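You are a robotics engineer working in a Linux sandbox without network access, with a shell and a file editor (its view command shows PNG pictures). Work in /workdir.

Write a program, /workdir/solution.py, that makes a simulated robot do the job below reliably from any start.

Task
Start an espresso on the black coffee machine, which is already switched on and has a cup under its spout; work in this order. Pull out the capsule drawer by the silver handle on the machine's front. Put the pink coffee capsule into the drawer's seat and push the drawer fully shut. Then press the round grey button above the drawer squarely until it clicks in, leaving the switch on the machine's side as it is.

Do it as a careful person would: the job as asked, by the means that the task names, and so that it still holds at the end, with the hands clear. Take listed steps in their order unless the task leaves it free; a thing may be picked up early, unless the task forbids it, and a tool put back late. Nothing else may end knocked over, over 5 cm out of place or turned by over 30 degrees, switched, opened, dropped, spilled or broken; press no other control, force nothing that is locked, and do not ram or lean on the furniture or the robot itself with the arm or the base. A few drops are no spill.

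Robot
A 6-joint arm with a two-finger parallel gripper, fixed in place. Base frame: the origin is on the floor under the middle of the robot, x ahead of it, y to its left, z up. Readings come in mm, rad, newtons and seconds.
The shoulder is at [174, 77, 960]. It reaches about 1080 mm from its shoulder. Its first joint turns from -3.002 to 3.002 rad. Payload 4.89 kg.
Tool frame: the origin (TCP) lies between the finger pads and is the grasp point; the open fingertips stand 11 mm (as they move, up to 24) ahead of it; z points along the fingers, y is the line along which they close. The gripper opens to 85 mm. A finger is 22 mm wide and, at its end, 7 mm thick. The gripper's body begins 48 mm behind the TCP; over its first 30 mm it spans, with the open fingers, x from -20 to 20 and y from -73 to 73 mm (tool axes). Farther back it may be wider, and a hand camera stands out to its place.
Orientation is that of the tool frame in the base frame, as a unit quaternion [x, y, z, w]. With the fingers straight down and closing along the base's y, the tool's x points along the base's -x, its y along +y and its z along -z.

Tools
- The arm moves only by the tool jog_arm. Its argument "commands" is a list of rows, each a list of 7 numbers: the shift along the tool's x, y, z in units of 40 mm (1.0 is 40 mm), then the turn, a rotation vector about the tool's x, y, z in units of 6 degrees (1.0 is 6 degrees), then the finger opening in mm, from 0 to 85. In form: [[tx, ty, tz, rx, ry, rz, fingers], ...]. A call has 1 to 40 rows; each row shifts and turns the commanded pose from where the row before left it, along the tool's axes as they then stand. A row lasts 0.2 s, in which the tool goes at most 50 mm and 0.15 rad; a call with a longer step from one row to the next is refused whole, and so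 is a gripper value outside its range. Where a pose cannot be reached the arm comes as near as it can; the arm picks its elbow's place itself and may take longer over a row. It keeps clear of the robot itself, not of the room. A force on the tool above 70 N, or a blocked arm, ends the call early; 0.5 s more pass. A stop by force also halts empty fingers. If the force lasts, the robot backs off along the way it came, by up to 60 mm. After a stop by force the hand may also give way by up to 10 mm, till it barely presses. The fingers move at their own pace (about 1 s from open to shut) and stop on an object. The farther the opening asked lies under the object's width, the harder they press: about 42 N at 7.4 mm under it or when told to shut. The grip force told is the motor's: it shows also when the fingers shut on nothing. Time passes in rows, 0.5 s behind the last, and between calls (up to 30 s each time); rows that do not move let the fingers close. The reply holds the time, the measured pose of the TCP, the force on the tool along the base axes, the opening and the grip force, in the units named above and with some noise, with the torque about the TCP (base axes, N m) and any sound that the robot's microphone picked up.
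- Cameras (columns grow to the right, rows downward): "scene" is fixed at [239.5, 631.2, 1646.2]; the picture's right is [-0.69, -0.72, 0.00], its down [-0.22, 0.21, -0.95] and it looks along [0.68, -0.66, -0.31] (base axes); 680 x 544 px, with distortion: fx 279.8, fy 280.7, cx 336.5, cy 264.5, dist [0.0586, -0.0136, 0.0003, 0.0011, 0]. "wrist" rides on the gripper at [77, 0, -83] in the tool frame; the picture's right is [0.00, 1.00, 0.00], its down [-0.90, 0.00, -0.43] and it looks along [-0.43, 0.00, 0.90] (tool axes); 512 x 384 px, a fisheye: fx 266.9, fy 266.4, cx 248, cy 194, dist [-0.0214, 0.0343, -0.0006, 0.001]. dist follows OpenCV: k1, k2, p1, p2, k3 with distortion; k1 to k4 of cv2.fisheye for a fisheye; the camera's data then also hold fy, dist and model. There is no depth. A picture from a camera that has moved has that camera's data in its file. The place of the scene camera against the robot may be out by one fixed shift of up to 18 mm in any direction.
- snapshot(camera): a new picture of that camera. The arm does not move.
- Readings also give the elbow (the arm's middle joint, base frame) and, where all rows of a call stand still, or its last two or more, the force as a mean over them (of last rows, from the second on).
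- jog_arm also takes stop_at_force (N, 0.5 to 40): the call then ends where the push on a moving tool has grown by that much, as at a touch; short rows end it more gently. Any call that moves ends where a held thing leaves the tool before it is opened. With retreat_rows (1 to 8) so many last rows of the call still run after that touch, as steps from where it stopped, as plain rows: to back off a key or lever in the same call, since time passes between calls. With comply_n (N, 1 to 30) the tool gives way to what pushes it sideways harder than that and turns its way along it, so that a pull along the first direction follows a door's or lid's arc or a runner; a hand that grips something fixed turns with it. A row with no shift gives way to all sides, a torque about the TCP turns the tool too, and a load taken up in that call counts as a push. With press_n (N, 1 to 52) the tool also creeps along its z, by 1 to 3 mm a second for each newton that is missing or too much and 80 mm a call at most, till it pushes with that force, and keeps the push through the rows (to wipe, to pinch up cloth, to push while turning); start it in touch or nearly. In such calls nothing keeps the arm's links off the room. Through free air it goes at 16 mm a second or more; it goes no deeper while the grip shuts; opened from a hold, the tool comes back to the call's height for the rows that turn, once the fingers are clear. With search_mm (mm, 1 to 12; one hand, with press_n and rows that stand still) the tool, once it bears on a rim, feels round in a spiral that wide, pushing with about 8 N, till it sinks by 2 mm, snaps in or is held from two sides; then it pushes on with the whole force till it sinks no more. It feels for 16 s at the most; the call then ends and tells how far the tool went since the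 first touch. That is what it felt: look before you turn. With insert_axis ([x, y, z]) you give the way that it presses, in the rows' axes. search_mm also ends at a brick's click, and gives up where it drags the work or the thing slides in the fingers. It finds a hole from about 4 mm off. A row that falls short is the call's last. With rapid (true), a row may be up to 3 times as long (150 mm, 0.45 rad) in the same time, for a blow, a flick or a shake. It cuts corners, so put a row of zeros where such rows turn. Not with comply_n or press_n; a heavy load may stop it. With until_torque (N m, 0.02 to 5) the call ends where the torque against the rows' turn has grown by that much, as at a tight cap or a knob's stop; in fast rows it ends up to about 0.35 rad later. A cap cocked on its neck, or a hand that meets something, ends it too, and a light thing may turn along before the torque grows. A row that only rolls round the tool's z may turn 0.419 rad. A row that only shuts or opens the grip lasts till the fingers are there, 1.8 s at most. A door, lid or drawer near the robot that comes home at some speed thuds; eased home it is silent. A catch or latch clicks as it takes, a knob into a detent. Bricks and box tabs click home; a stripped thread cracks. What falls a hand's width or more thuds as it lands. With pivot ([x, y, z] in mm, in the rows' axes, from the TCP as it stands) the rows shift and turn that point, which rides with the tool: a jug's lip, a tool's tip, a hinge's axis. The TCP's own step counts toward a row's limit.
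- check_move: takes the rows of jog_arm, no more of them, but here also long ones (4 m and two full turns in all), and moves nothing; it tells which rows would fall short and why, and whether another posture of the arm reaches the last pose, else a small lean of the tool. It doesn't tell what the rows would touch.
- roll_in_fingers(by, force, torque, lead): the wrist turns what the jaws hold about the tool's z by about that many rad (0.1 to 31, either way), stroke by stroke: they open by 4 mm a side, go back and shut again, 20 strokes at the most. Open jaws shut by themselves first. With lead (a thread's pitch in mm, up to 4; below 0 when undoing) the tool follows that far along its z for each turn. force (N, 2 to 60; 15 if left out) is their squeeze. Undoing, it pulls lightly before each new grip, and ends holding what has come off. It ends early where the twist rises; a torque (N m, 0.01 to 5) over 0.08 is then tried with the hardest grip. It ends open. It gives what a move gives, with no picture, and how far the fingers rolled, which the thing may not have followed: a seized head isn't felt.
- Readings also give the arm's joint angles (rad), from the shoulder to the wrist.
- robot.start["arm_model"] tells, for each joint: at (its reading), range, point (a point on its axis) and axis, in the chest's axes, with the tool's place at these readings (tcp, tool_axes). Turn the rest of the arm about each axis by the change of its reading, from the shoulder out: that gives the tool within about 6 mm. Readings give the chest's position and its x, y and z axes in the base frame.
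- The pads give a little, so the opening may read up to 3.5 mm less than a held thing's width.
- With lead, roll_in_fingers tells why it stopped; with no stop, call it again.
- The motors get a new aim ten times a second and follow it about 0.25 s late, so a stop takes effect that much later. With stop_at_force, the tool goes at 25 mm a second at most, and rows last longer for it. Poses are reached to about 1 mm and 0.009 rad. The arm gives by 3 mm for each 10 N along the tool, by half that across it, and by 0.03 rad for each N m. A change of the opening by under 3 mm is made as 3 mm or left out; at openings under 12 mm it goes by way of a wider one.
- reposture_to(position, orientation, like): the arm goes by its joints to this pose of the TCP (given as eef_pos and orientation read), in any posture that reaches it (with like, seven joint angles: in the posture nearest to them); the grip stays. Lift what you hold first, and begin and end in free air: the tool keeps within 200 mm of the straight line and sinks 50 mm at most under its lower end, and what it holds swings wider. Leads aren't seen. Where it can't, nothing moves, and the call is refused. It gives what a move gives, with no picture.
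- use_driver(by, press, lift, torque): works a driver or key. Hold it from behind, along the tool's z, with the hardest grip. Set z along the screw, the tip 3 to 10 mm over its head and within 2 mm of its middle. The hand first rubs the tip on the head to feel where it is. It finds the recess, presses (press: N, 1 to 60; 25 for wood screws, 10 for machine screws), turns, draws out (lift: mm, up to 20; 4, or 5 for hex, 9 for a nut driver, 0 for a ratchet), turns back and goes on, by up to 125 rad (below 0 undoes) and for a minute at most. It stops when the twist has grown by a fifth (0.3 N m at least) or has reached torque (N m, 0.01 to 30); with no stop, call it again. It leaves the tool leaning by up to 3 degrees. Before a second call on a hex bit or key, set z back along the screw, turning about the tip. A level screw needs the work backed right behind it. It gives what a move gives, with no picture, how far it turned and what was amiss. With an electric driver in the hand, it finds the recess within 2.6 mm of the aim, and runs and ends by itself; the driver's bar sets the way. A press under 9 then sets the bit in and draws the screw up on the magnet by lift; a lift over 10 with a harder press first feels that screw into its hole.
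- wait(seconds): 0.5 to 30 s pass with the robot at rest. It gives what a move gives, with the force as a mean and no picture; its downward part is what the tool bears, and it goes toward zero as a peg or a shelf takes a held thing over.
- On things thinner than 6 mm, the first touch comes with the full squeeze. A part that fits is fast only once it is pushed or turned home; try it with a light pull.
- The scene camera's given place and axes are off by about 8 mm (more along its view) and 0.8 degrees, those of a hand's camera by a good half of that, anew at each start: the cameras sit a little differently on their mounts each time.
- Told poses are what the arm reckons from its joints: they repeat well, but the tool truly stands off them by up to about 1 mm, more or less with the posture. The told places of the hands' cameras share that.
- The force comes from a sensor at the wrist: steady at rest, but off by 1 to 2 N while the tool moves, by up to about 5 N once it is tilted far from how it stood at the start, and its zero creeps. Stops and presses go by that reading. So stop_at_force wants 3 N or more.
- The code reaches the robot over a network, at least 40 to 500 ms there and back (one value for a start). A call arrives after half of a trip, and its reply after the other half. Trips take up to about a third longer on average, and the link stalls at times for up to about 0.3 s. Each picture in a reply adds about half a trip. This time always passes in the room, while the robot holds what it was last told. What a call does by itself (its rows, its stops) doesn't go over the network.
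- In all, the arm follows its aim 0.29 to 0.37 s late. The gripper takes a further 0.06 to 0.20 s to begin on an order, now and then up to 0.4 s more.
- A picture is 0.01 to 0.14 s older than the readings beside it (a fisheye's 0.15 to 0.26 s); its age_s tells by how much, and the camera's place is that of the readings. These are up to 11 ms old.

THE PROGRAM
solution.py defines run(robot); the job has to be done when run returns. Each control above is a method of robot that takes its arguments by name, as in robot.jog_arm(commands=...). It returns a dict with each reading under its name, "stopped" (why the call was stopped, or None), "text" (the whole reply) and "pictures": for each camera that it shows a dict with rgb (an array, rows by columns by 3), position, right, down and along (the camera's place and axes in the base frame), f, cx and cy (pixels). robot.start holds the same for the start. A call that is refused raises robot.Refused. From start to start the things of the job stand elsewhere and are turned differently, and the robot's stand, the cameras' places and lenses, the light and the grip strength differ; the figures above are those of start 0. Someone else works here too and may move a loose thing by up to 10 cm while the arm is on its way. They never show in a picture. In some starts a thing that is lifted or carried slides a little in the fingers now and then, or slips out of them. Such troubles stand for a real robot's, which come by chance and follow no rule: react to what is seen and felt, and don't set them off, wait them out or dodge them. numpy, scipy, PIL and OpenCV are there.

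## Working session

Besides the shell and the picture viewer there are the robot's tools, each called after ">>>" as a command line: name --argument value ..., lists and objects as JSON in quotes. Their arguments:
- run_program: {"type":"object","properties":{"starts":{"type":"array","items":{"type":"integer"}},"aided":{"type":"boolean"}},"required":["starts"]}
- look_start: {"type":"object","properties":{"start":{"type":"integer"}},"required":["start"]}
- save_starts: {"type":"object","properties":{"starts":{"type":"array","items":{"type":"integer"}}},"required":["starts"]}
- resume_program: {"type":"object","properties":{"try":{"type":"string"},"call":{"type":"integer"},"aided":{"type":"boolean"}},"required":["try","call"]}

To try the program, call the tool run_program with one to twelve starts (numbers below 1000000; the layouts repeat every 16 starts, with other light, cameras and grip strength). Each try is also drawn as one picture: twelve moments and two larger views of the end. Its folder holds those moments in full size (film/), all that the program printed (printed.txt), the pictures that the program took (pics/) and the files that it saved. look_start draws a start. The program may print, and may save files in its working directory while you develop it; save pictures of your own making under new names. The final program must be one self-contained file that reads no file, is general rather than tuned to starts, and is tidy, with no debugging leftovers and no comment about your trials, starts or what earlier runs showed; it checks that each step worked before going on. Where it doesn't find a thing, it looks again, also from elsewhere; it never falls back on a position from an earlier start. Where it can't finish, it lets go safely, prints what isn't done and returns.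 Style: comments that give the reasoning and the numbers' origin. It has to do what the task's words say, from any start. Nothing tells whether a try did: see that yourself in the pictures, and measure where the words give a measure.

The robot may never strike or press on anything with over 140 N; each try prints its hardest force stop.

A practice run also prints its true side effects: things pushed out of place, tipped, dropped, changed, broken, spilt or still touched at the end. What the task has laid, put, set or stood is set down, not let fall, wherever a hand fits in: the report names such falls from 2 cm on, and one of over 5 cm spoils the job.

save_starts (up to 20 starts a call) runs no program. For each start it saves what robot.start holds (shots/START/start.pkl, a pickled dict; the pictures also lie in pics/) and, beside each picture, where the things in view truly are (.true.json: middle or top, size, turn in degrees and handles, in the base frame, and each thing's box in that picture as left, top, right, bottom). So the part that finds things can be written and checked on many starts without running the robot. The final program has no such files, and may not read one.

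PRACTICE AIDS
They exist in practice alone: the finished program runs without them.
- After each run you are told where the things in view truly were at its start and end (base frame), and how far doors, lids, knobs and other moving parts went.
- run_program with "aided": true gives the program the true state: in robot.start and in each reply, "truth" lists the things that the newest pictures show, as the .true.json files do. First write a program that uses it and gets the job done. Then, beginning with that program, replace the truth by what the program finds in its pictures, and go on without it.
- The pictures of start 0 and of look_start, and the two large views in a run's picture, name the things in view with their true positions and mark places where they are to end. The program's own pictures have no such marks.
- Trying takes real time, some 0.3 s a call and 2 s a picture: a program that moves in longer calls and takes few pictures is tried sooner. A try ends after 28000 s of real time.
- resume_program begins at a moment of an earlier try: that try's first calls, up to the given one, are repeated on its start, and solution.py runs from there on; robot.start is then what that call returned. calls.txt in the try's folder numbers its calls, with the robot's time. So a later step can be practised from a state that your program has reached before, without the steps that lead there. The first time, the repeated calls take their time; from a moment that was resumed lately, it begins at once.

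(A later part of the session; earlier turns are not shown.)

>>> run_program --starts '[100,101,102,103,104,105,106,107]' --aided false

```text
start 100: the program ran to its end; ended at 179 s after 98 calls; force stops 0; side effects: none; picture: runs/020_start100/film.png
truly, at the start (base frame, mm): capsule drawer middle [847.0, -75.0, 1118.0], slid to 0.0 (shut 0.0, open 110.0); coffee capsule middle [810.0, -382.0, 1040.0], turned 88.0 degrees; capsule seat top [854.0, -75.0, 1105.0], turned -90.0 degrees
truly, at the end (base frame, mm): capsule drawer middle [847.0, -75.0, 1118.0], slid to 0.0 (shut 0.0, open 110.0); coffee capsule middle [854.0, -76.0, 1120.0], turned 113.0 degrees; brew button middle [787.0, -55.0, 1185.0], slid to -0.0 (shut 0.0, open 4.0); espresso cup middle [845.0, -86.0, 1008.0], turned -90.0 degrees; coffee capsule middle [810.0, -250.0, 1040.0], turned -90.0 degrees; coffee machine switch middle [940.0, 8.0, 1070.0], turned to 70.0 degrees (shut 0.0, open 70.0); coffee capsule middle [870.0, -250.0, 1040.0], turned -90.0 degrees; coffee capsule middle [928.0, -270.0, 1040.0], turned -90.0 degrees; pack of insoles middle [995.0, 199.0, 1209.0], turned -88.0 degrees
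truly, parts that move: capsule drawer slides from 0 (shut) to 110 (open) mm: 0 at the start, 0 to 110 on the way, 0 at the end; brew button slides from 0 (shut) to 4 (open) mm: -0 at the start, -0 to 4 on the way, -0 at the end; coffee machine switch turns from 0 (shut) to 70 (open) degrees: 70 at the start, 70 to 70 on the way, 70 at the end
Done: the capsule is in, the drawer is shut and the button has clicked.

start 101: the program ran to its end; ended at 155 s after 69 calls; force stops 0; side effects: none; picture: runs/020_start101/film.png
truly, at the start (base frame, mm): capsule drawer middle [747.0, -75.0, 1118.0], slid to 0.0 (shut 0.0, open 110.0); coffee capsule middle [727.0, -420.0, 1040.0], turned -74.0 degrees; capsule seat top [754.0, -75.0, 1105.0], turned -90.0 degrees; brew button middle [687.0, -55.0, 1185.0], slid to -0.0 (shut 0.0, open 4.0)
truly, at the end (base frame, mm): capsule drawer middle [747.0, -75.0, 1118.0], slid to 0.0 (shut 0.0, open 110.0); coffee capsule middle [753.0, -75.0, 1120.0], turned -43.0 degrees; brew button middle [687.0, -55.0, 1185.0], slid to -0.0 (shut 0.0, open 4.0); espresso cup middle [745.0, -86.0, 1008.0], turned -90.0 degrees; coffee capsule middle [704.0, -250.0, 1040.0], turned -90.0 degrees; coffee machine switch middle [840.0, 8.0, 1070.0], turned to 70.0 degrees (shut 0.0, open 70.0); coffee capsule middle [764.0, -250.0, 1040.0], turned -90.0 degrees; coffee capsule middle [822.0, -270.0, 1040.0], turned -90.0 degrees; pack of insoles middle [895.0, 199.0, 1209.0], turned -88.0 degrees; sugar box middle [892.0, -280.0, 1067.0], turned -100.0 degrees
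truly, parts that move: capsule drawer slides from 0 (shut) to 110 (open) mm: 0 at the start, 0 to 110 on the way, 0 at the end; brew button slides from 0 (shut) to 4 (open) mm: -0 at the start, -0 to 4 on the way, -0 at the end; coffee machine switch turns from 0 (shut) to 70 (open) degrees: 70 at the start, 70 to 70 on the way, 70 at the end
Done: the capsule is in, the drawer is shut and the button has clicked.

start 102: the program ran to its end; ended at 137 s after 69 calls; force stops 0; side effects: none; picture: runs/020_start102/film.png
truly, at the start (base frame, mm): capsule drawer middle [797.0, -125.0, 1118.0], slid to 0.0 (shut 0.0, open 110.0); coffee capsule middle [772.0, -451.0, 1040.0], turned -110.0 degrees; capsule seat top [804.0, -125.0, 1105.0], turned -90.0 degrees
truly, at the end (base frame, mm): capsule drawer middle [797.0, -125.0, 1118.0], slid to 0.0 (shut 0.0, open 110.0); coffee capsule middle [805.0, -125.0, 1120.0], turned -78.0 degrees; brew button middle [737.0, -105.0, 1185.0], slid to -0.0 (shut 0.0, open 4.0); espresso cup middle [795.0, -136.0, 1008.0], turned -90.0 degrees; coffee capsule middle [751.0, -300.0, 1040.0], turned -90.0 degrees; coffee machine switch middle [890.0, -42.0, 1070.0], turned to 70.0 degrees (shut 0.0, open 70.0); coffee capsule middle [811.0, -300.0, 1040.0], turned -90.0 degrees; coffee capsule middle [869.0, -320.0, 1040.0], turned -90.0 degrees; pack of insoles middle [945.0, 149.0, 1209.0], turned -88.0 degrees; sugar box middle [939.0, -330.0, 1067.0], turned -100.0 degrees
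truly, parts that move: capsule drawer slides from 0 (shut) to 110 (open) mm: 0 at the start, 0 to 110 on the way, 0 at the end; brew button slides from 0 (shut) to 4 (open) mm: -0 at the start, -0 to 4 on the way, -0 at the end; coffee machine switch turns from 0 (shut) to 70 (open) degrees: 70 at the start, 70 to 70 on the way, 70 at the end
Done: the capsule is in, the drawer is shut and the button has clicked.

start 103: the program ran to its end; ended at 146 s after 77 calls; force stops 0; side effects: none; picture: runs/020_start103/film.png
truly, at the start (base frame, mm): capsule drawer middle [652.0, 546.0, 1118.0], slid to 0.0 (shut 0.0, open 110.0); coffee capsule middle [793.0, 345.0, 1040.0], turned 111.0 degrees; capsule seat top [657.0, 551.0, 1105.0], turned -45.0 degrees; brew button middle [595.0, 518.0, 1185.0], slid to -0.0 (shut 0.0, open 4.0)
truly, at the end (base frame, mm): capsule drawer middle [652.0, 546.0, 1118.0], slid to 0.0 (shut 0.0, open 110.0); coffee capsule middle [656.0, 551.0, 1120.0], turned 125.0 degrees; brew button middle [595.0, 518.0, 1185.0], slid to -0.0 (shut 0.0, open 4.0); coffee capsule middle [723.0, 370.0, 1040.0], turned -45.0 degrees; espresso cup middle [658.0, 537.0, 1008.0], turned -45.0 degrees; coffee capsule middle [766.0, 413.0, 1040.0], turned -45.0 degrees; coffee machine switch middle [659.0, 671.0, 1070.0], turned to 70.0 degrees (shut 0.0, open 70.0); coffee capsule middle [821.0, 439.0, 1040.0], turned -45.0 degrees; roll of interfacing tape middle [384.0, 569.0, 867.0], turned -45.0 degrees; sugar box middle [877.0, 482.0, 1067.0], turned -55.0 degrees; pack of insoles middle [563.0, 845.0, 1209.0], turned -43.0 degrees
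truly, parts that move: capsule drawer slides from 0 (shut) to 110 (open) mm: 0 at the start, 0 to 110 on the way, 0 at the end; brew button slides from 0 (shut) to 4 (open) mm: -0 at the start, -0 to 4 on the way, -0 at the end; coffee machine switch turns from 0 (shut) to 70 (open) degrees: 70 at the start, 70 to 70 on the way, 70 at the end
Done: the capsule is in, the drawer is shut and the button has clicked.

start 104: the program ran to its end; ended at 160 s after 71 calls; force stops 0; side effects: none; picture: runs/020_start104/film.png
truly, at the start (base frame, mm): capsule drawer middle [847.0, -75.0, 1118.0], slid to 0.0 (shut 0.0, open 110.0); coffee capsule middle [820.0, -325.0, 1040.0], turned 156.0 degrees; capsule seat top [854.0, -75.0, 1105.0], turned -90.0 degrees; brew button middle [787.0, -55.0, 1185.0], slid to -0.0 (shut 0.0, open 4.0); fitting room curtain middle [411.0, -586.0, 1135.0], its own corners [[1169.0, -572.0, 22.0], [-354.0, -657.0, 23.0], [-290.0, -585.0, 2250.0], [1115.0, -585.0, 2250.0]], 3% lying open
truly, at the end (base frame, mm): capsule drawer middle [847.0, -75.0, 1118.0], slid to 0.0 (shut 0.0, open 110.0); coffee capsule middle [854.0, -74.0, 1120.0], turned 171.0 degrees; brew button middle [787.0, -55.0, 1185.0], slid to -0.0 (shut 0.0, open 4.0); espresso cup middle [845.0, -86.0, 1008.0], turned -90.0 degrees; coffee capsule middle [797.0, -250.0, 1040.0], turned -90.0 degrees; coffee capsule middle [857.0, -250.0, 1040.0], turned -90.0 degrees; coffee machine switch middle [940.0, 8.0, 1070.0], turned to 70.0 degrees (shut 0.0, open 70.0); coffee capsule middle [915.0, -270.0, 1040.0], turned -90.0 degrees; sugar box middle [985.0, -280.0, 1067.0], turned -100.0 degrees; pack of insoles middle [995.0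, 199.0, 1209.0], turned -88.0 degrees
truly, parts that move: capsule drawer slides from 0 (shut) to 110 (open) mm: 0 at the start, 0 to 110 on the way, 0 at the end; brew button slides from 0 (shut) to 4 (open) mm: -0 at the start, -0 to 4 on the way, -0 at the end; coffee machine switch turns from 0 (shut) to 70 (open) degrees: 70 at the start, 70 to 70 on the way, 70 at the end
Done: the capsule is in, the drawer is shut and the button has clicked.

start 105: the program ran to its end; ended at 138 s after 69 calls; force stops 0; side effects: none; picture: runs/020_start105/film.png
truly, at the start (base frame, mm): capsule drawer middle [797.0, -125.0, 1118.0], slid to 0.0 (shut 0.0, open 110.0); coffee capsule middle [756.0, -485.0, 1040.0], turned 3.0 degrees; capsule seat top [804.0, -125.0, 1105.0], turned -90.0 degrees; brew button middle [737.0, -105.0, 1185.0], slid to -0.0 (shut 0.0, open 4.0)
truly, at the end (base frame, mm): capsule drawer middle [797.0, -125.0, 1118.0], slid to 0.0 (shut 0.0, open 110.0); coffee capsule middle [805.0, -125.0, 1120.0], turned 34.0 degrees; capsule seat top [804.0, -125.0, 1105.0], turned -90.0 degrees; brew button middle [737.0, -105.0, 1185.0], slid to -0.0 (shut 0.0, open 4.0); espresso cup middle [795.0, -136.0, 1008.0], turned -90.0 degrees; coffee capsule middle [747.0, -300.0, 1040.0], turned -90.0 degrees; coffee capsule middle [807.0, -300.0, 1040.0], turned -90.0 degrees; coffee machine switch middle [890.0, -42.0, 1070.0], turned to 70.0 degrees (shut 0.0, open 70.0); coffee capsule middle [865.0, -320.0, 1040.0], turned -90.0 degrees; sugar box middle [935.0, -330.0, 1067.0], turned -100.0 degrees; pack of insoles middle [945.0, 149.0, 1209.0], turned -88.0 degrees
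truly, parts that move: capsule drawer slides from 0 (shut) to 110 (open) mm: 0 at the start, 0 to 110 on the way, 0 at the end; brew button slides from 0 (shut) to 4 (open) mm: -0 at the start, -0 to 4 on the way, -0 at the end; coffee machine switch turns from 0 (shut) to 70 (open) degrees: 70 at the start, 70 to 70 on the way, 70 at the end
Done: the capsule is in, the drawer is shut and the button has clicked.

start 106: the program ran to its end; ended at 135 s after 71 calls; force stops 0; side effects: none; picture: runs/020_start106/film.png
truly, at the start (base frame, mm): capsule drawer middle [797.0, -75.0, 1118.0], slid to 0.0 (shut 0.0, open 110.0); coffee capsule middle [780.0, -352.0, 1040.0], turned 41.0 degrees; capsule seat top [804.0, -75.0, 1105.0], turned -90.0 degrees; brew button middle [737.0, -55.0, 1185.0], slid to -0.0 (shut 0.0, open 4.0); fitting room curtain middle [361.0, -586.0, 1135.0], its own corners [[1119.0, -572.0, 22.0], [-404.0, -657.0, 23.0], [-340.0, -585.0, 2250.0], [1065.0, -585.0, 2250.0]], 3% lying open
truly, at the end (base frame, mm): capsule drawer middle [797.0, -75.0, 1118.0], slid to 0.0 (shut 0.0, open 110.0); coffee capsule middle [806.0, -76.0, 1120.0], turned 57.0 degrees; brew button middle [737.0, -55.0, 1185.0], slid to -0.0 (shut 0.0, open 4.0); espresso cup middle [795.0, -86.0, 1008.0], turned -90.0 degrees; coffee capsule middle [759.0, -250.0, 1040.0], turned -90.0 degrees; coffee machine switch middle [890.0, 8.0, 1070.0], turned to 70.0 degrees (shut 0.0, open 70.0); coffee capsule middle [819.0, -250.0, 1040.0], turned -90.0 degrees; roll of interfacing tape middle [624.0, 130.0, 867.0], turned -90.0 degrees; coffee capsule middle [877.0, -270.0, 1040.0], turned -90.0 degrees; pack of insoles middle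 [945.0, 199.0, 1209.0], turned -88.0 degrees; sugar box middle [947.0, -280.0, 1067.0], turned -100.0 degrees
truly, parts that move: capsule drawer slides from 0 (shut) to 110 (open) mm: 0 at the start, 0 to 110 on the way, 0 at the end; brew button slides from 0 (shut) to 4 (open) mm: -0 at the start, -0 to 4 on the way, -0 at the end; coffee machine switch turns from 0 (shut) to 70 (open) degrees: 70 at the start, 70 to 70 on the way, 70 at the end
Done: the capsule is in, the drawer is shut and the button has clicked.

start 107: the program ran to its end; ended at 135 s after 70 calls; force stops 0; side effects: none; picture: runs/020_start107/film.png
truly, at the start (base frame, mm): capsule drawer middle [847.0, -175.0, 1118.0], slid to 0.0 (shut 0.0, open 110.0); coffee capsule middle [795.0, -520.0, 1040.0], turned 51.0 degrees; brew button middle [787.0, -155.0, 1185.0], slid to -0.0 (shut 0.0, open 4.0)
truly, at the end (base frame, mm): capsule drawer middle [847.0, -175.0, 1118.0], slid to 0.0 (shut 0.0, open 110.0); coffee capsule middle [855.0, -175.0, 1120.0], turned 99.0 degrees; brew button middle [787.0, -155.0, 1185.0], slid to -0.0 (shut 0.0, open 4.0); espresso cup middle [845.0, -186.0, 1008.0], turned -90.0 degrees; coffee capsule middle [782.0, -350.0, 1040.0], turned -90.0 degrees; coffee capsule middle [842.0, -350.0, 1040.0], turned -90.0 degrees; coffee machine switch middle [940.0, -92.0, 1070.0], turned to 70.0 degrees (shut 0.0, open 70.0); coffee capsule middle [900.0, -370.0, 1040.0], turned -90.0 degrees; roll of interfacing tape middle [674.0, 30.0, 867.0], turned -90.0 degrees; sugar box middle [970.0, -380.0, 1067.0], turned -100.0 degrees; pack of insoles middle [995.0, 99.0, 1209.0], turned -88.0 degrees
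truly, parts that move: capsule drawer slides from 0 (shut) to 110 (open) mm: 0 at the start, 0 to 110 on the way, 0 at the end; brew button slides from 0 (shut) to 4 (open) mm: -0 at the start, -0 to 4 on the way, -0 at the end; coffee machine switch turns from 0 (shut) to 70 (open) degrees: 70 at the start, 70 to 70 on the way, 70 at the end
Done: the capsule is in, the drawer is shut and the button has clicked.
```

```bash
cd /workdir; cat runs/020_start100/calls.txt | cut -c1-150 | sed -n 30,100p
```

```text
30 53.3 s snapshot
31 55.1 s jog_arm
32 58.1 s jog_arm
33 60.0 s jog_arm
34 61.6 s jog_arm
35 65.7 s jog_arm
36 71.2 s jog_arm
37 73.1 s jog_arm
38 74.7 s jog_arm
39 77.4 s jog_arm
40 80.0 s jog_arm
41 80.0 s snapshot
42 80.2 s check_move
43 80.2 s check_move
44 84.6 s jog_arm
45 86.9 s jog_arm
46 87.0 s snapshot
47 90.8 s jog_arm
48 90.9 s snapshot
49 91.0 s check_move
50 92.4 s jog_arm
51 94.5 s jog_arm
52 94.6 s snapshot
53 96.8 s jog_arm
54 96.9 s check_move
55 97.0 s check_move
56 100.5 s jog_arm
57 100.6 s snapshot
58 104.4 s jog_arm
59 104.4 s snapshot
60 104.6 s check_move
61 104.6 s check_move
62 108.2 s jog_arm
63 108.3 s snapshot
64 112.1 s jog_arm
65 112.1 s snapshot
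66 112.3 s check_move
67 113.8 s jog_arm
68 116.0 s jog_arm
69 116.1 s snapshot
70 118.8 s jog_arm
71 118.9 s snapshot
72 120.9 s jog_arm
73 123.3 s jog_arm
74 126.8 s jog_arm
75 129.9 s jog_arm
76 130.0 s snapshot
77 133.0 s jog_arm
78 136.3 s jog_arm
79 138.1 s jog_arm
80 140.8 s jog_arm
81 142.4 s jog_arm
82 142.4 s snapshot
83 144.0 s jog_arm
84 144.1 s snapshot
85 146.9 s jog_arm
86 149.7 s jog_arm
87 152.6 s jog_arm
88 154.5 s jog_arm
89 156.1 s jog_arm
90 160.2 s jog_arm
91 165.4 s jog_arm
92 167.1 s jog_arm
93 168.7 s jog_arm
94 170.5 s jog_arm
95 172.4 s jog_arm
96 175.2 s jog_arm
97 177.3 s jog_arm
98 179.1 s jog_arm
```

View /workdir/runs/020_start100/film.png

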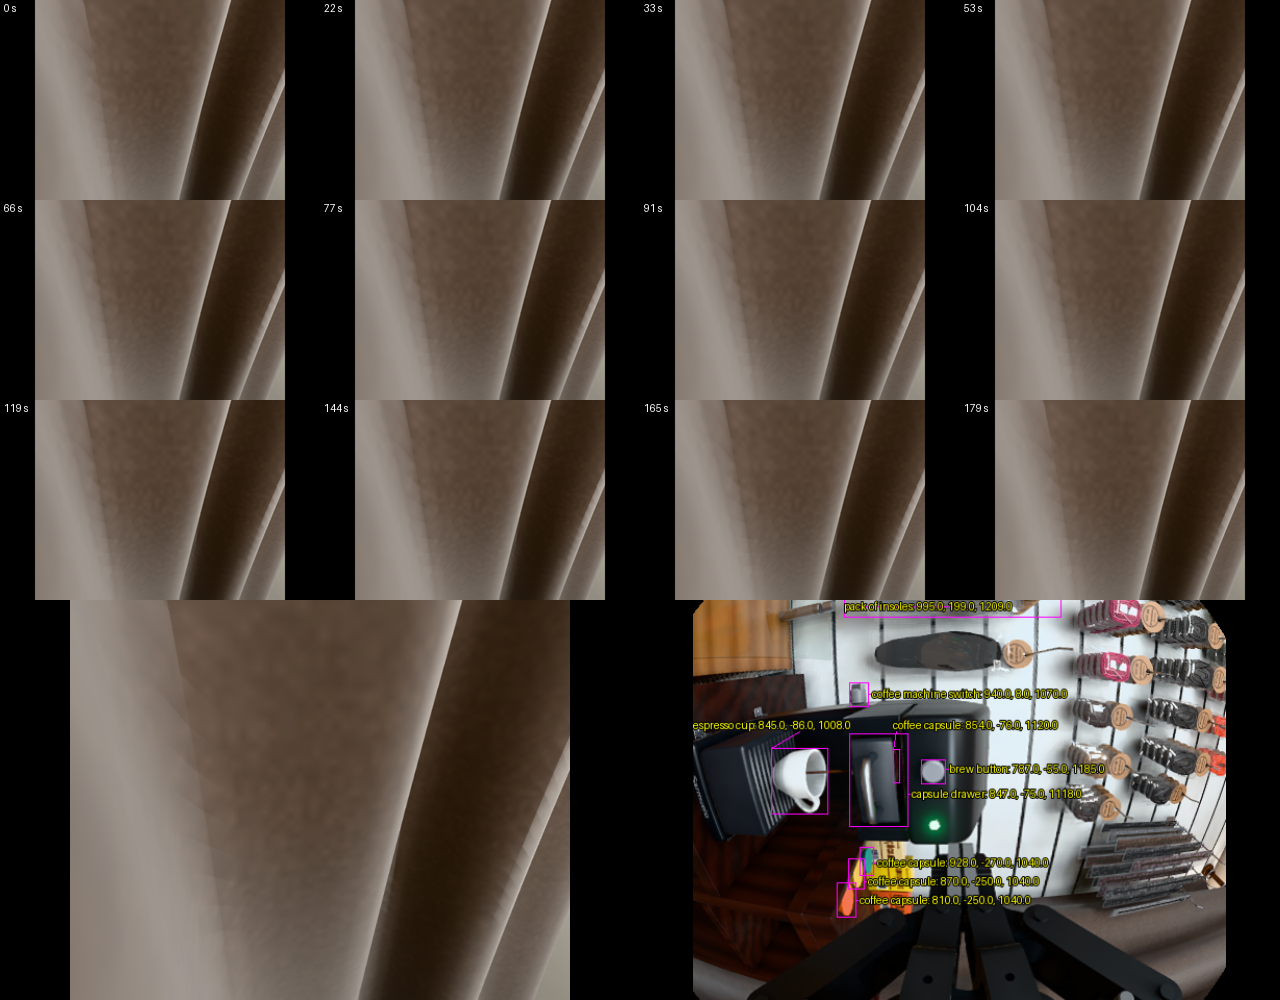

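>>> run_program --starts '[108,109,110,111,112,113,114,115,116,117,118,119]' --aided false

```text
start 108: the program ran to its end; ended at 162 s after 69 calls; force stops 0; side effects: none; picture: runs/021_start108/film.png
truly, at the start (base frame, mm): capsule drawer middle [797.0, -75.0, 1118.0], slid to 0.0 (shut 0.0, open 110.0); coffee capsule middle [772.0, -422.0, 1040.0], turned 88.0 degrees; brew button middle [737.0, -55.0, 1185.0], slid to -0.0 (shut 0.0, open 4.0)
truly, at the end (base frame, mm): capsule drawer middle [797.0, -75.0, 1118.0], slid to 0.0 (shut 0.0, open 110.0); coffee capsule middle [805.0, -75.0, 1120.0], turned 114.0 degrees; brew button middle [737.0, -55.0, 1185.0], slid to -0.0 (shut 0.0, open 4.0); espresso cup middle [795.0, -86.0, 1008.0], turned -90.0 degrees; coffee capsule middle [762.0, -250.0, 1040.0], turned -90.0 degrees; coffee machine switch middle [890.0, 8.0, 1070.0], turned to 70.0 degrees (shut 0.0, open 70.0); coffee capsule middle [822.0, -250.0, 1040.0], turned -90.0 degrees; roll of interfacing tape middle [624.0, 130.0, 867.0], turned -90.0 degrees; coffee capsule middle [880.0, -270.0, 1040.0], turned -90.0 degrees; pack of insoles middle [945.0, 199.0, 1209.0], turned -88.0 degrees
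truly, parts that move: capsule drawer slides from 0 (shut) to 110 (open) mm: 0 at the start, 0 to 110 on the way, 0 at the end; brew button slides from 0 (shut) to 4 (open) mm: -0 at the start, -0 to 4 on the way, -0 at the end; coffee machine switch turns from 0 (shut) to 70 (open) degrees: 70 at the start, 70 to 70 on the way, 70 at the end
Done: the capsule is in, the drawer is shut and the button has clicked.

start 109: the program ran to its end; ended at 150 s after 69 calls; force stops 0; side effects: none; picture: runs/021_start109/film.png
truly, at the start (base frame, mm): capsule drawer middle [797.0, -125.0, 1118.0], slid to 0.0 (shut 0.0, open 110.0); coffee capsule middle [765.0, -425.0, 1040.0], turned 160.0 degrees; capsule seat top [804.0, -125.0, 1105.0], turned -90.0 degrees; brew button middle [737.0, -105.0, 1185.0], slid to -0.0 (shut 0.0, open 4.0)
truly, at the end (base frame, mm): capsule drawer middle [797.0, -125.0, 1118.0], slid to 0.0 (shut 0.0, open 110.0); coffee capsule middle [804.0, -125.0, 1120.0], turned -170.0 degrees; brew button middle [737.0, -105.0, 1185.0], slid to -0.0 (shut 0.0, open 4.0); espresso cup middle [795.0, -136.0, 1008.0], turned -90.0 degrees; coffee capsule middle [754.0, -300.0, 1040.0], turned -90.0 degrees; coffee machine switch middle [890.0, -42.0, 1070.0], turned to 70.0 degrees (shut 0.0, open 70.0); coffee capsule middle [814.0, -300.0, 1040.0], turned -90.0 degrees; roll of interfacing tape middle [624.0, 80.0, 867.0], turned -90.0 degrees; coffee capsule middle [872.0, -320.0, 1040.0], turned -90.0 degrees; pack of insoles middle [945.0, 149.0, 1209.0], turned -88.0 degrees; sugar box middle [942.0, -330.0, 1067.0], turned -100.0 degrees
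truly, parts that move: capsule drawer slides from 0 (shut) to 110 (open) mm: 0 at the start, 0 to 110 on the way, 0 at the end; brew button slides from 0 (shut) to 4 (open) mm: -0 at the start, -0 to 4 on the way, -0 at the end; coffee machine switch turns from 0 (shut) to 70 (open) degrees: 70 at the start, 70 to 70 on the way, 70 at the end
Done: the capsule is in, the drawer is shut and the button has clicked.

start 110: the program ran to its end; ended at 155 s after 87 calls; force stops 0; side effects: none; picture: runs/021_start110/film.png
truly, at the start (base frame, mm): capsule drawer middle [797.0, -125.0, 1118.0], slid to 0.0 (shut 0.0, open 110.0); coffee capsule middle [762.0, -369.0, 1040.0], turned 178.0 degrees; capsule seat top [804.0, -125.0, 1105.0], turned -90.0 degrees
truly, at the end (base frame, mm): capsule drawer middle [797.0, -125.0, 1118.0], slid to 0.0 (shut 0.0, open 110.0); coffee capsule middle [803.0, -125.0, 1120.0], turned -146.0 degrees; brew button middle [737.0, -105.0, 1185.0], slid to -0.0 (shut 0.0, open 4.0); espresso cup middle [795.0, -136.0, 1008.0], turned -90.0 degrees; coffee capsule middle [732.0, -300.0, 1040.0], turned -90.0 degrees; coffee capsule middle [792.0, -300.0, 1040.0], turned -90.0 degrees; coffee machine switch middle [890.0, -42.0, 1070.0], turned to 70.0 degrees (shut 0.0, open 70.0); coffee capsule middle [850.0, -320.0, 1040.0], turned -90.0 degrees; sugar box middle [920.0, -330.0, 1067.0], turned -100.0 degrees; pack of insoles middle [945.0, 149.0, 1209.0], turned -88.0 degrees
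truly, parts that move: capsule drawer slides from 0 (shut) to 110 (open) mm: 0 at the start, 0 to 110 on the way, 0 at the end; brew button slides from 0 (shut) to 4 (open) mm: -0 at the start, -0 to 4 on the way, -0 at the end; coffee machine switch turns from 0 (shut) to 70 (open) degrees: 70 at the start, 70 to 70 on the way, 70 at the end
Done: the capsule is in, the drawer is shut and the button has clicked.

start 111: the program ran to its end; ended at 136 s after 72 calls; force stops 0; side effects: none; picture: runs/021_start111/film.png
truly, at the start (base frame, mm): capsule drawer middle [797.0, -125.0, 1118.0], slid to 0.0 (shut 0.0, open 110.0); coffee capsule middle [762.0, -402.0, 1040.0], turned -1.0 degrees; brew button middle [737.0, -105.0, 1185.0], slid to -0.0 (shut 0.0, open 4.0); fitting room curtain middle [361.0, -636.0, 1135.0], its own corners [[1119.0, -622.0, 22.0], [-404.0, -707.0, 23.0], [-340.0, -635.0, 2250.0], [1065.0, -635.0, 2250.0]], 3% lying open
truly, at the end (base frame, mm): capsule drawer middle [797.0, -125.0, 1118.0], slid to 0.0 (shut 0.0, open 110.0); coffee capsule middle [803.0, -125.0, 1120.0], turned 30.0 degrees; capsule seat top [804.0, -125.0, 1105.0], turned -90.0 degrees; brew button middle [737.0, -105.0, 1185.0], slid to -0.0 (shut 0.0, open 4.0); espresso cup middle [795.0, -136.0, 1008.0], turned -90.0 degrees; coffee capsule middle [756.0, -300.0, 1040.0], turned -90.0 degrees; coffee machine switch middle [890.0, -42.0, 1070.0], turned to 70.0 degrees (shut 0.0, open 70.0); coffee capsule middle [816.0, -300.0, 1040.0], turned -90.0 degrees; roll of interfacing tape middle [624.0, 80.0, 867.0], turned -90.0 degrees; coffee capsule middle [874.0, -320.0, 1040.0], turned -90.0 degrees; pack of insoles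 middle [945.0, 149.0, 1209.0], turned -88.0 degrees; sugar box middle [944.0, -330.0, 1067.0], turned -100.0 degrees
truly, parts that move: capsule drawer slides from 0 (shut) to 110 (open) mm: 0 at the start, 0 to 110 on the way, 0 at the end; brew button slides from 0 (shut) to 4 (open) mm: -0 at the start, -0 to 4 on the way, -0 at the end; coffee machine switch turns from 0 (shut) to 70 (open) degrees: 70 at the start, 70 to 70 on the way, 70 at the end
Done: the capsule is in, the drawer is shut and the button has clicked.

start 112: the program ran to its end; ended at 138 s after 69 calls; force stops 0; side effects: none; picture: runs/021_start112/film.png
truly, at the start (base frame, mm): capsule drawer middle [847.0, -175.0, 1118.0], slid to 0.0 (shut 0.0, open 110.0); coffee capsule middle [817.0, -456.0, 1040.0], turned -157.0 degrees; capsule seat top [854.0, -175.0, 1105.0], turned -90.0 degrees; brew button middle [787.0, -155.0, 1185.0], slid to -0.0 (shut 0.0, open 4.0)
truly, at the end (base frame, mm): capsule drawer middle [847.0, -175.0, 1118.0], slid to 0.0 (shut 0.0, open 110.0); coffee capsule middle [854.0, -175.0, 1120.0], turned -127.0 degrees; brew button middle [787.0, -155.0, 1185.0], slid to -0.0 (shut 0.0, open 4.0); espresso cup middle [845.0, -186.0, 1008.0], turned -90.0 degrees; coffee capsule middle [806.0, -350.0, 1040.0], turned -90.0 degrees; coffee machine switch middle [940.0, -92.0, 1070.0], turned to 70.0 degrees (shut 0.0, open 70.0); coffee capsule middle [866.0, -350.0, 1040.0], turned -90.0 degrees; roll of interfacing tape middle [674.0, 30.0, 867.0], turned -90.0 degrees; coffee capsule middle [924.0, -370.0, 1040.0], turned -90.0 degrees; pack of insoles middle [995.0, 99.0, 1209.0], turned -88.0 degrees; sugar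 box middle [994.0, -380.0, 1067.0], turned -100.0 degrees
truly, parts that move: capsule drawer slides from 0 (shut) to 110 (open) mm: 0 at the start, 0 to 110 on the way, 0 at the end; brew button slides from 0 (shut) to 4 (open) mm: -0 at the start, -0 to 4 on the way, -0 at the end; coffee machine switch turns from 0 (shut) to 70 (open) degrees: 70 at the start, 70 to 70 on the way, 70 at the end
Done: the capsule is in, the drawer is shut and the button has clicked.

start 113: the program ran to its end; ended at 146 s after 70 calls; force stops 0; side effects: none; picture: runs/021_start113/film.png
truly, at the start (base frame, mm): 
truly, at the end (base frame, mm): capsule drawer middle [847.0, -125.0, 1118.0], slid to 0.0 (shut 0.0, open 110.0); coffee capsule middle [853.0, -124.0, 1120.0], turned -133.0 degrees; brew button middle [787.0, -105.0, 1185.0], slid to -0.0 (shut 0.0, open 4.0); espresso cup middle [845.0, -136.0, 1008.0], turned -90.0 degrees; coffee capsule middle [796.0, -300.0, 1040.0], turned -90.0 degrees; coffee capsule middle [856.0, -300.0, 1040.0], turned -90.0 degrees; coffee machine switch middle [940.0, -42.0, 1070.0], turned to 70.0 degrees (shut 0.0, open 70.0); coffee capsule middle [914.0, -320.0, 1040.0], turned -90.0 degrees; sugar box middle [984.0, -330.0, 1067.0], turned -100.0 degrees; pack of insoles middle [995.0, 149.0, 1209.0], turned -88.0 degrees
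truly, parts that move: capsule drawer slides from 0 (shut) to 110 (open) mm: 0 at the start, 0 to 110 on the way, 0 at the end; brew button slides from 0 (shut) to 4 (open) mm: -0 at the start, -0 to 4 on the way, -0 at the end; coffee machine switch turns from 0 (shut) to 70 (open) degrees: 70 at the start, 70 to 70 on the way, 70 at the end
Done: the capsule is in, the drawer is shut and the button has clicked.

start 114: the program ran to its end; ended at 154 s after 69 calls; force stops 0; side effects: none; picture: runs/021_start114/film.png
truly, at the start (base frame, mm): capsule drawer middle [797.0, -125.0, 1118.0], slid to 0.0 (shut 0.0, open 110.0); coffee capsule middle [758.0, -464.0, 1040.0], turned -76.0 degrees; brew button middle [737.0, -105.0, 1185.0], slid to -0.0 (shut 0.0, open 4.0)
truly, at the end (base frame, mm): capsule drawer middle [797.0, -125.0, 1118.0], slid to 0.0 (shut 0.0, open 110.0); coffee capsule middle [804.0, -125.0, 1120.0], turned -46.0 degrees; brew button middle [737.0, -105.0, 1185.0], slid to -0.0 (shut 0.0, open 4.0); espresso cup middle [795.0, -136.0, 1008.0], turned -90.0 degrees; coffee capsule middle [754.0, -300.0, 1040.0], turned -90.0 degrees; coffee machine switch middle [890.0, -42.0, 1070.0], turned to 70.0 degrees (shut 0.0, open 70.0); coffee capsule middle [814.0, -300.0, 1040.0], turned -90.0 degrees; roll of interfacing tape middle [624.0, 80.0, 867.0], turned -90.0 degrees; coffee capsule middle [872.0, -320.0, 1040.0], turned -90.0 degrees; pack of insoles middle [945.0, 149.0, 1209.0], turned -88.0 degrees; sugar box middle [942.0, -330.0, 1067.0], turned -100.0 degrees
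truly, parts that move: capsule drawer slides from 0 (shut) to 110 (open) mm: 0 at the start, 0 to 110 on the way, 0 at the end; brew button slides from 0 (shut) to 4 (open) mm: -0 at the start, -0 to 4 on the way, -0 at the end; coffee machine switch turns from 0 (shut) to 70 (open) degrees: 70 at the start, 70 to 70 on the way, 70 at the end
Done: the capsule is in, the drawer is shut and the button has clicked.

start 115: the program ran to its end; ended at 144 s after 69 calls; force stops 0; side effects: none; picture: runs/021_start115/film.png
truly, at the start (base frame, mm): capsule drawer middle [797.0, -75.0, 1118.0], slid to 0.0 (shut 0.0, open 110.0); coffee capsule middle [770.0, -322.0, 1040.0], turned 18.0 degrees; capsule seat top [804.0, -75.0, 1105.0], turned -90.0 degrees; brew button middle [737.0, -55.0, 1185.0], slid to -0.0 (shut 0.0, open 4.0)
truly, at the end (base frame, mm): capsule drawer middle [797.0, -75.0, 1118.0], slid to 0.0 (shut 0.0, open 110.0); coffee capsule middle [804.0, -75.0, 1120.0], turned 48.0 degrees; brew button middle [737.0, -55.0, 1185.0], slid to -0.0 (shut 0.0, open 4.0); espresso cup middle [795.0, -86.0, 1008.0], turned -90.0 degrees; coffee capsule middle [758.0, -250.0, 1040.0], turned -90.0 degrees; coffee machine switch middle [890.0, 8.0, 1070.0], turned to 70.0 degrees (shut 0.0, open 70.0); coffee capsule middle [818.0, -250.0, 1040.0], turned -90.0 degrees; coffee capsule middle [876.0, -270.0, 1040.0], turned -90.0 degrees; pack of insoles middle [945.0, 199.0, 1209.0], turned -88.0 degrees; sugar box middle [946.0, -280.0, 1067.0], turned -100.0 degrees
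truly, parts that move: capsule drawer slides from 0 (shut) to 110 (open) mm: 0 at the start, 0 to 110 on the way, 0 at the end; brew button slides from 0 (shut) to 4 (open) mm: -0 at the start, -0 to 4 on the way, -0 at the end; coffee machine switch turns from 0 (shut) to 70 (open) degrees: 70 at the start, 70 to 70 on the way, 70 at the end
Done: the capsule is in, the drawer is shut and the button has clicked.

start 116: the program ran to its end; ended at 141 s after 70 calls; force stops 0; side effects: none; picture: runs/021_start116/film.png
truly, at the start (base frame, mm): capsule drawer middle [847.0, -75.0, 1118.0], slid to 0.0 (shut 0.0, open 110.0); coffee capsule middle [810.0, -382.0, 1040.0], turned 88.0 degrees; capsule seat top [854.0, -75.0, 1105.0], turned -90.0 degrees; brew button middle [787.0, -55.0, 1185.0], slid to -0.0 (shut 0.0, open 4.0)
truly, at the end (base frame, mm): capsule drawer middle [847.0, -75.0, 1118.0], slid to 0.0 (shut 0.0, open 110.0); coffee capsule middle [854.0, -75.0, 1120.0], turned 117.0 degrees; brew button middle [787.0, -55.0, 1185.0], slid to -0.0 (shut 0.0, open 4.0); espresso cup middle [845.0, -86.0, 1008.0], turned -90.0 degrees; coffee capsule middle [810.0, -250.0, 1040.0], turned -90.0 degrees; coffee machine switch middle [940.0, 8.0, 1070.0], turned to 70.0 degrees (shut 0.0, open 70.0); coffee capsule middle [870.0, -250.0, 1040.0], turned -90.0 degrees; roll of interfacing tape middle [674.0, 130.0, 867.0], turned -90.0 degrees; coffee capsule middle [928.0, -270.0, 1040.0], turned -90.0 degrees; pack of insoles middle [995.0, 199.0, 1209.0], turned -88.0 degrees
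truly, parts that move: capsule drawer slides from 0 (shut) to 110 (open) mm: 0 at the start, 0 to 110 on the way, 0 at the end; brew button slides from 0 (shut) to 4 (open) mm: -0 at the start, -0 to 4 on the way, -0 at the end; coffee machine switch turns from 0 (shut) to 70 (open) degrees: 70 at the start, 70 to 70 on the way, 70 at the end
Done: the capsule is in, the drawer is shut and the button has clicked.

start 117: the program ran to its end; ended at 136 s after 69 calls; force stops 0; side effects: none; picture: runs/021_start117/film.png
truly, at the start (base frame, mm): capsule drawer middle [747.0, -75.0, 1118.0], slid to 0.0 (shut 0.0, open 110.0); coffee capsule middle [727.0, -420.0, 1040.0], turned -74.0 degrees; brew button middle [687.0, -55.0, 1185.0], slid to -0.0 (shut 0.0, open 4.0)
truly, at the end (base frame, mm): capsule drawer middle [747.0, -75.0, 1118.0], slid to 0.0 (shut 0.0, open 110.0); coffee capsule middle [755.0, -74.0, 1120.0], turned -29.0 degrees; capsule seat top [754.0, -75.0, 1105.0], turned -90.0 degrees; brew button middle [687.0, -55.0, 1185.0], slid to -0.0 (shut 0.0, open 4.0); espresso cup middle [745.0, -86.0, 1008.0], turned -90.0 degrees; coffee capsule middle [704.0, -250.0, 1040.0], turned -90.0 degrees; coffee machine switch middle [840.0, 8.0, 1070.0], turned to 70.0 degrees (shut 0.0, open 70.0); coffee capsule middle [764.0, -250.0, 1040.0], turned -90.0 degrees; coffee capsule middle [822.0, -270.0, 1040.0], turned -90.0 degrees; pack of insoles middle [895.0, 199.0, 1209.0], turned -88.0 degrees; sugar box middle [892.0, -280.0, 1067.0], turned -100.0 degrees
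truly, parts that move: capsule drawer slides from 0 (shut) to 110 (open) mm: 0 at the start, 0 to 110 on the way, 0 at the end; brew button slides from 0 (shut) to 4 (open) mm: -0 at the start, -0 to 4 on the way, -0 at the end; coffee machine switch turns from 0 (shut) to 70 (open) degrees: 70 at the start, 70 to 70 on the way, 70 at the end
Done: the capsule is in, the drawer is shut and the button has clicked.

start 118: the program ran to its end; ended at 144 s after 69 calls; force stops 0; side effects: none; picture: runs/021_start118/film.png
truly, at the start (base frame, mm): capsule drawer middle [797.0, -125.0, 1118.0], slid to 0.0 (shut 0.0, open 110.0); coffee capsule middle [772.0, -451.0, 1040.0], turned -110.0 degrees; brew button middle [737.0, -105.0, 1185.0], slid to -0.0 (shut 0.0, open 4.0)
truly, at the end (base frame, mm): capsule drawer middle [797.0, -125.0, 1118.0], slid to 0.0 (shut 0.0, open 110.0); coffee capsule middle [804.0, -124.0, 1120.0], turned -76.0 degrees; brew button middle [737.0, -105.0, 1185.0], slid to -0.0 (shut 0.0, open 4.0); espresso cup middle [795.0, -136.0, 1008.0], turned -90.0 degrees; coffee capsule middle [751.0, -300.0, 1040.0], turned -90.0 degrees; coffee machine switch middle [890.0, -42.0, 1070.0], turned to 70.0 degrees (shut 0.0, open 70.0); coffee capsule middle [811.0, -300.0, 1040.0], turned -90.0 degrees; coffee capsule middle [869.0, -320.0, 1040.0], turned -90.0 degrees; pack of insoles middle [945.0, 149.0, 1209.0], turned -88.0 degrees; sugar box middle [939.0, -330.0, 1067.0], turned -100.0 degrees
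truly, parts that move: capsule drawer slides from 0 (shut) to 110 (open) mm: 0 at the start, 0 to 110 on the way, 0 at the end; brew button slides from 0 (shut) to 4 (open) mm: -0 at the start, -0 to 4 on the way, -0 at the end; coffee machine switch turns from 0 (shut) to 70 (open) degrees: 70 at the start, 70 to 70 on the way, 70 at the end
Done: the capsule is in, the drawer is shut and the button has clicked.

start 119: the program ran to its end; ended at 136 s after 75 calls; force stops 0; side effects: none; picture: runs/021_start119/film.png
truly, at the start (base frame, mm): capsule drawer middle [652.0, 546.0, 1118.0], slid to 0.0 (shut 0.0, open 110.0); coffee capsule middle [793.0, 345.0, 1040.0], turned 111.0 degrees; brew button middle [595.0, 518.0, 1185.0], slid to -0.0 (shut 0.0, open 4.0)
truly, at the end (base frame, mm): capsule drawer middle [652.0, 546.0, 1118.0], slid to 0.0 (shut 0.0, open 110.0); coffee capsule middle [656.0, 552.0, 1120.0], turned 116.0 degrees; brew button middle [595.0, 518.0, 1185.0], slid to -0.0 (shut 0.0, open 4.0); espresso cup middle [658.0, 537.0, 1008.0], turned -45.0 degrees; coffee capsule middle [723.0, 370.0, 1040.0], turned -45.0 degrees; coffee capsule middle [766.0, 413.0, 1040.0], turned -45.0 degrees; coffee machine switch middle [659.0, 671.0, 1070.0], turned to 70.0 degrees (shut 0.0, open 70.0); coffee capsule middle [821.0, 439.0, 1040.0], turned -45.0 degrees; roll of interfacing tape middle [384.0, 569.0, 867.0], turned -45.0 degrees; sugar box middle [877.0, 482.0, 1067.0], turned -55.0 degrees; pack of insoles middle [563.0, 845.0, 1209.0], turned -43.0 degrees
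truly, parts that move: capsule drawer slides from 0 (shut) to 110 (open) mm: 0 at the start, 0 to 110 on the way, 0 at the end; brew button slides from 0 (shut) to 4 (open) mm: -0 at the start, -0 to 4 on the way, -0 at the end; coffee machine switch turns from 0 (shut) to 70 (open) degrees: 70 at the start, 70 to 70 on the way, 70 at the end
Done: the capsule is in, the drawer is shut and the button has clicked.
```

```bash
cd /workdir && ls runs/020_start100/pics | grep png | tr '\n' ' '; echo; ls runs/021_start110/pics | grep png | tr '\n' ' '; python3 - <<'E'
import glob,cv2,numpy as np
rows=[]
for r in ('020_start100','021_start110'):
    f=sorted(glob.glob(f'runs/{r}/pics/*wrist.png'))[-12:]
    ims=[cv2.resize((255*(cv2.imread(x)/255.)**0.7).astype(np.uint8),None,fx=0.5,fy=0.5,interpolation=cv2.INTER_AREA) for x in f]
    for im,x in zip(ims,f): cv2.putText(im,r[-3:]+':'+x.split('/')[-1][:3],(3,14),0,0.5,(0,255,255),1)
    rows+=[np.hstack(ims[:6]),np.hstack(ims[6:])]
cv2.imwrite('pics/m.png',np.vstack(rows))
E
```

```text
000_scene.png 000_wrist.png 006_wrist.png 008_wrist.png 010_wrist.png 013_wrist.png 015_wrist.png 018_wrist.png 020_wrist.png 023_wrist.png 027_wrist.png 029_wrist.png 032_wrist.png 034_wrist.png 037_wrist.png 052_wrist.png 058_wrist.png 061_wrist.png 065_wrist.png 071_wrist.png 074_wrist.png 078_wrist.png 081_wrist.png 085_wrist.png 088_wrist.png 094_wrist.png 101_wrist.png 104_wrist.png 
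000_scene.png 000_wrist.png 006_wrist.png 008_wrist.png 010_wrist.png 013_wrist.png 015_wrist.png 018_wrist.png 020_wrist.png 023_wrist.png 038_wrist.png 044_wrist.png 046_wrist.png 051_wrist.png 057_wrist.png 059_wrist.png 064_wrist.png 066_wrist.png 071_wrist.png 073_wrist.png 080_wrist.png 088_wrist.png 090_wrist.png 
```

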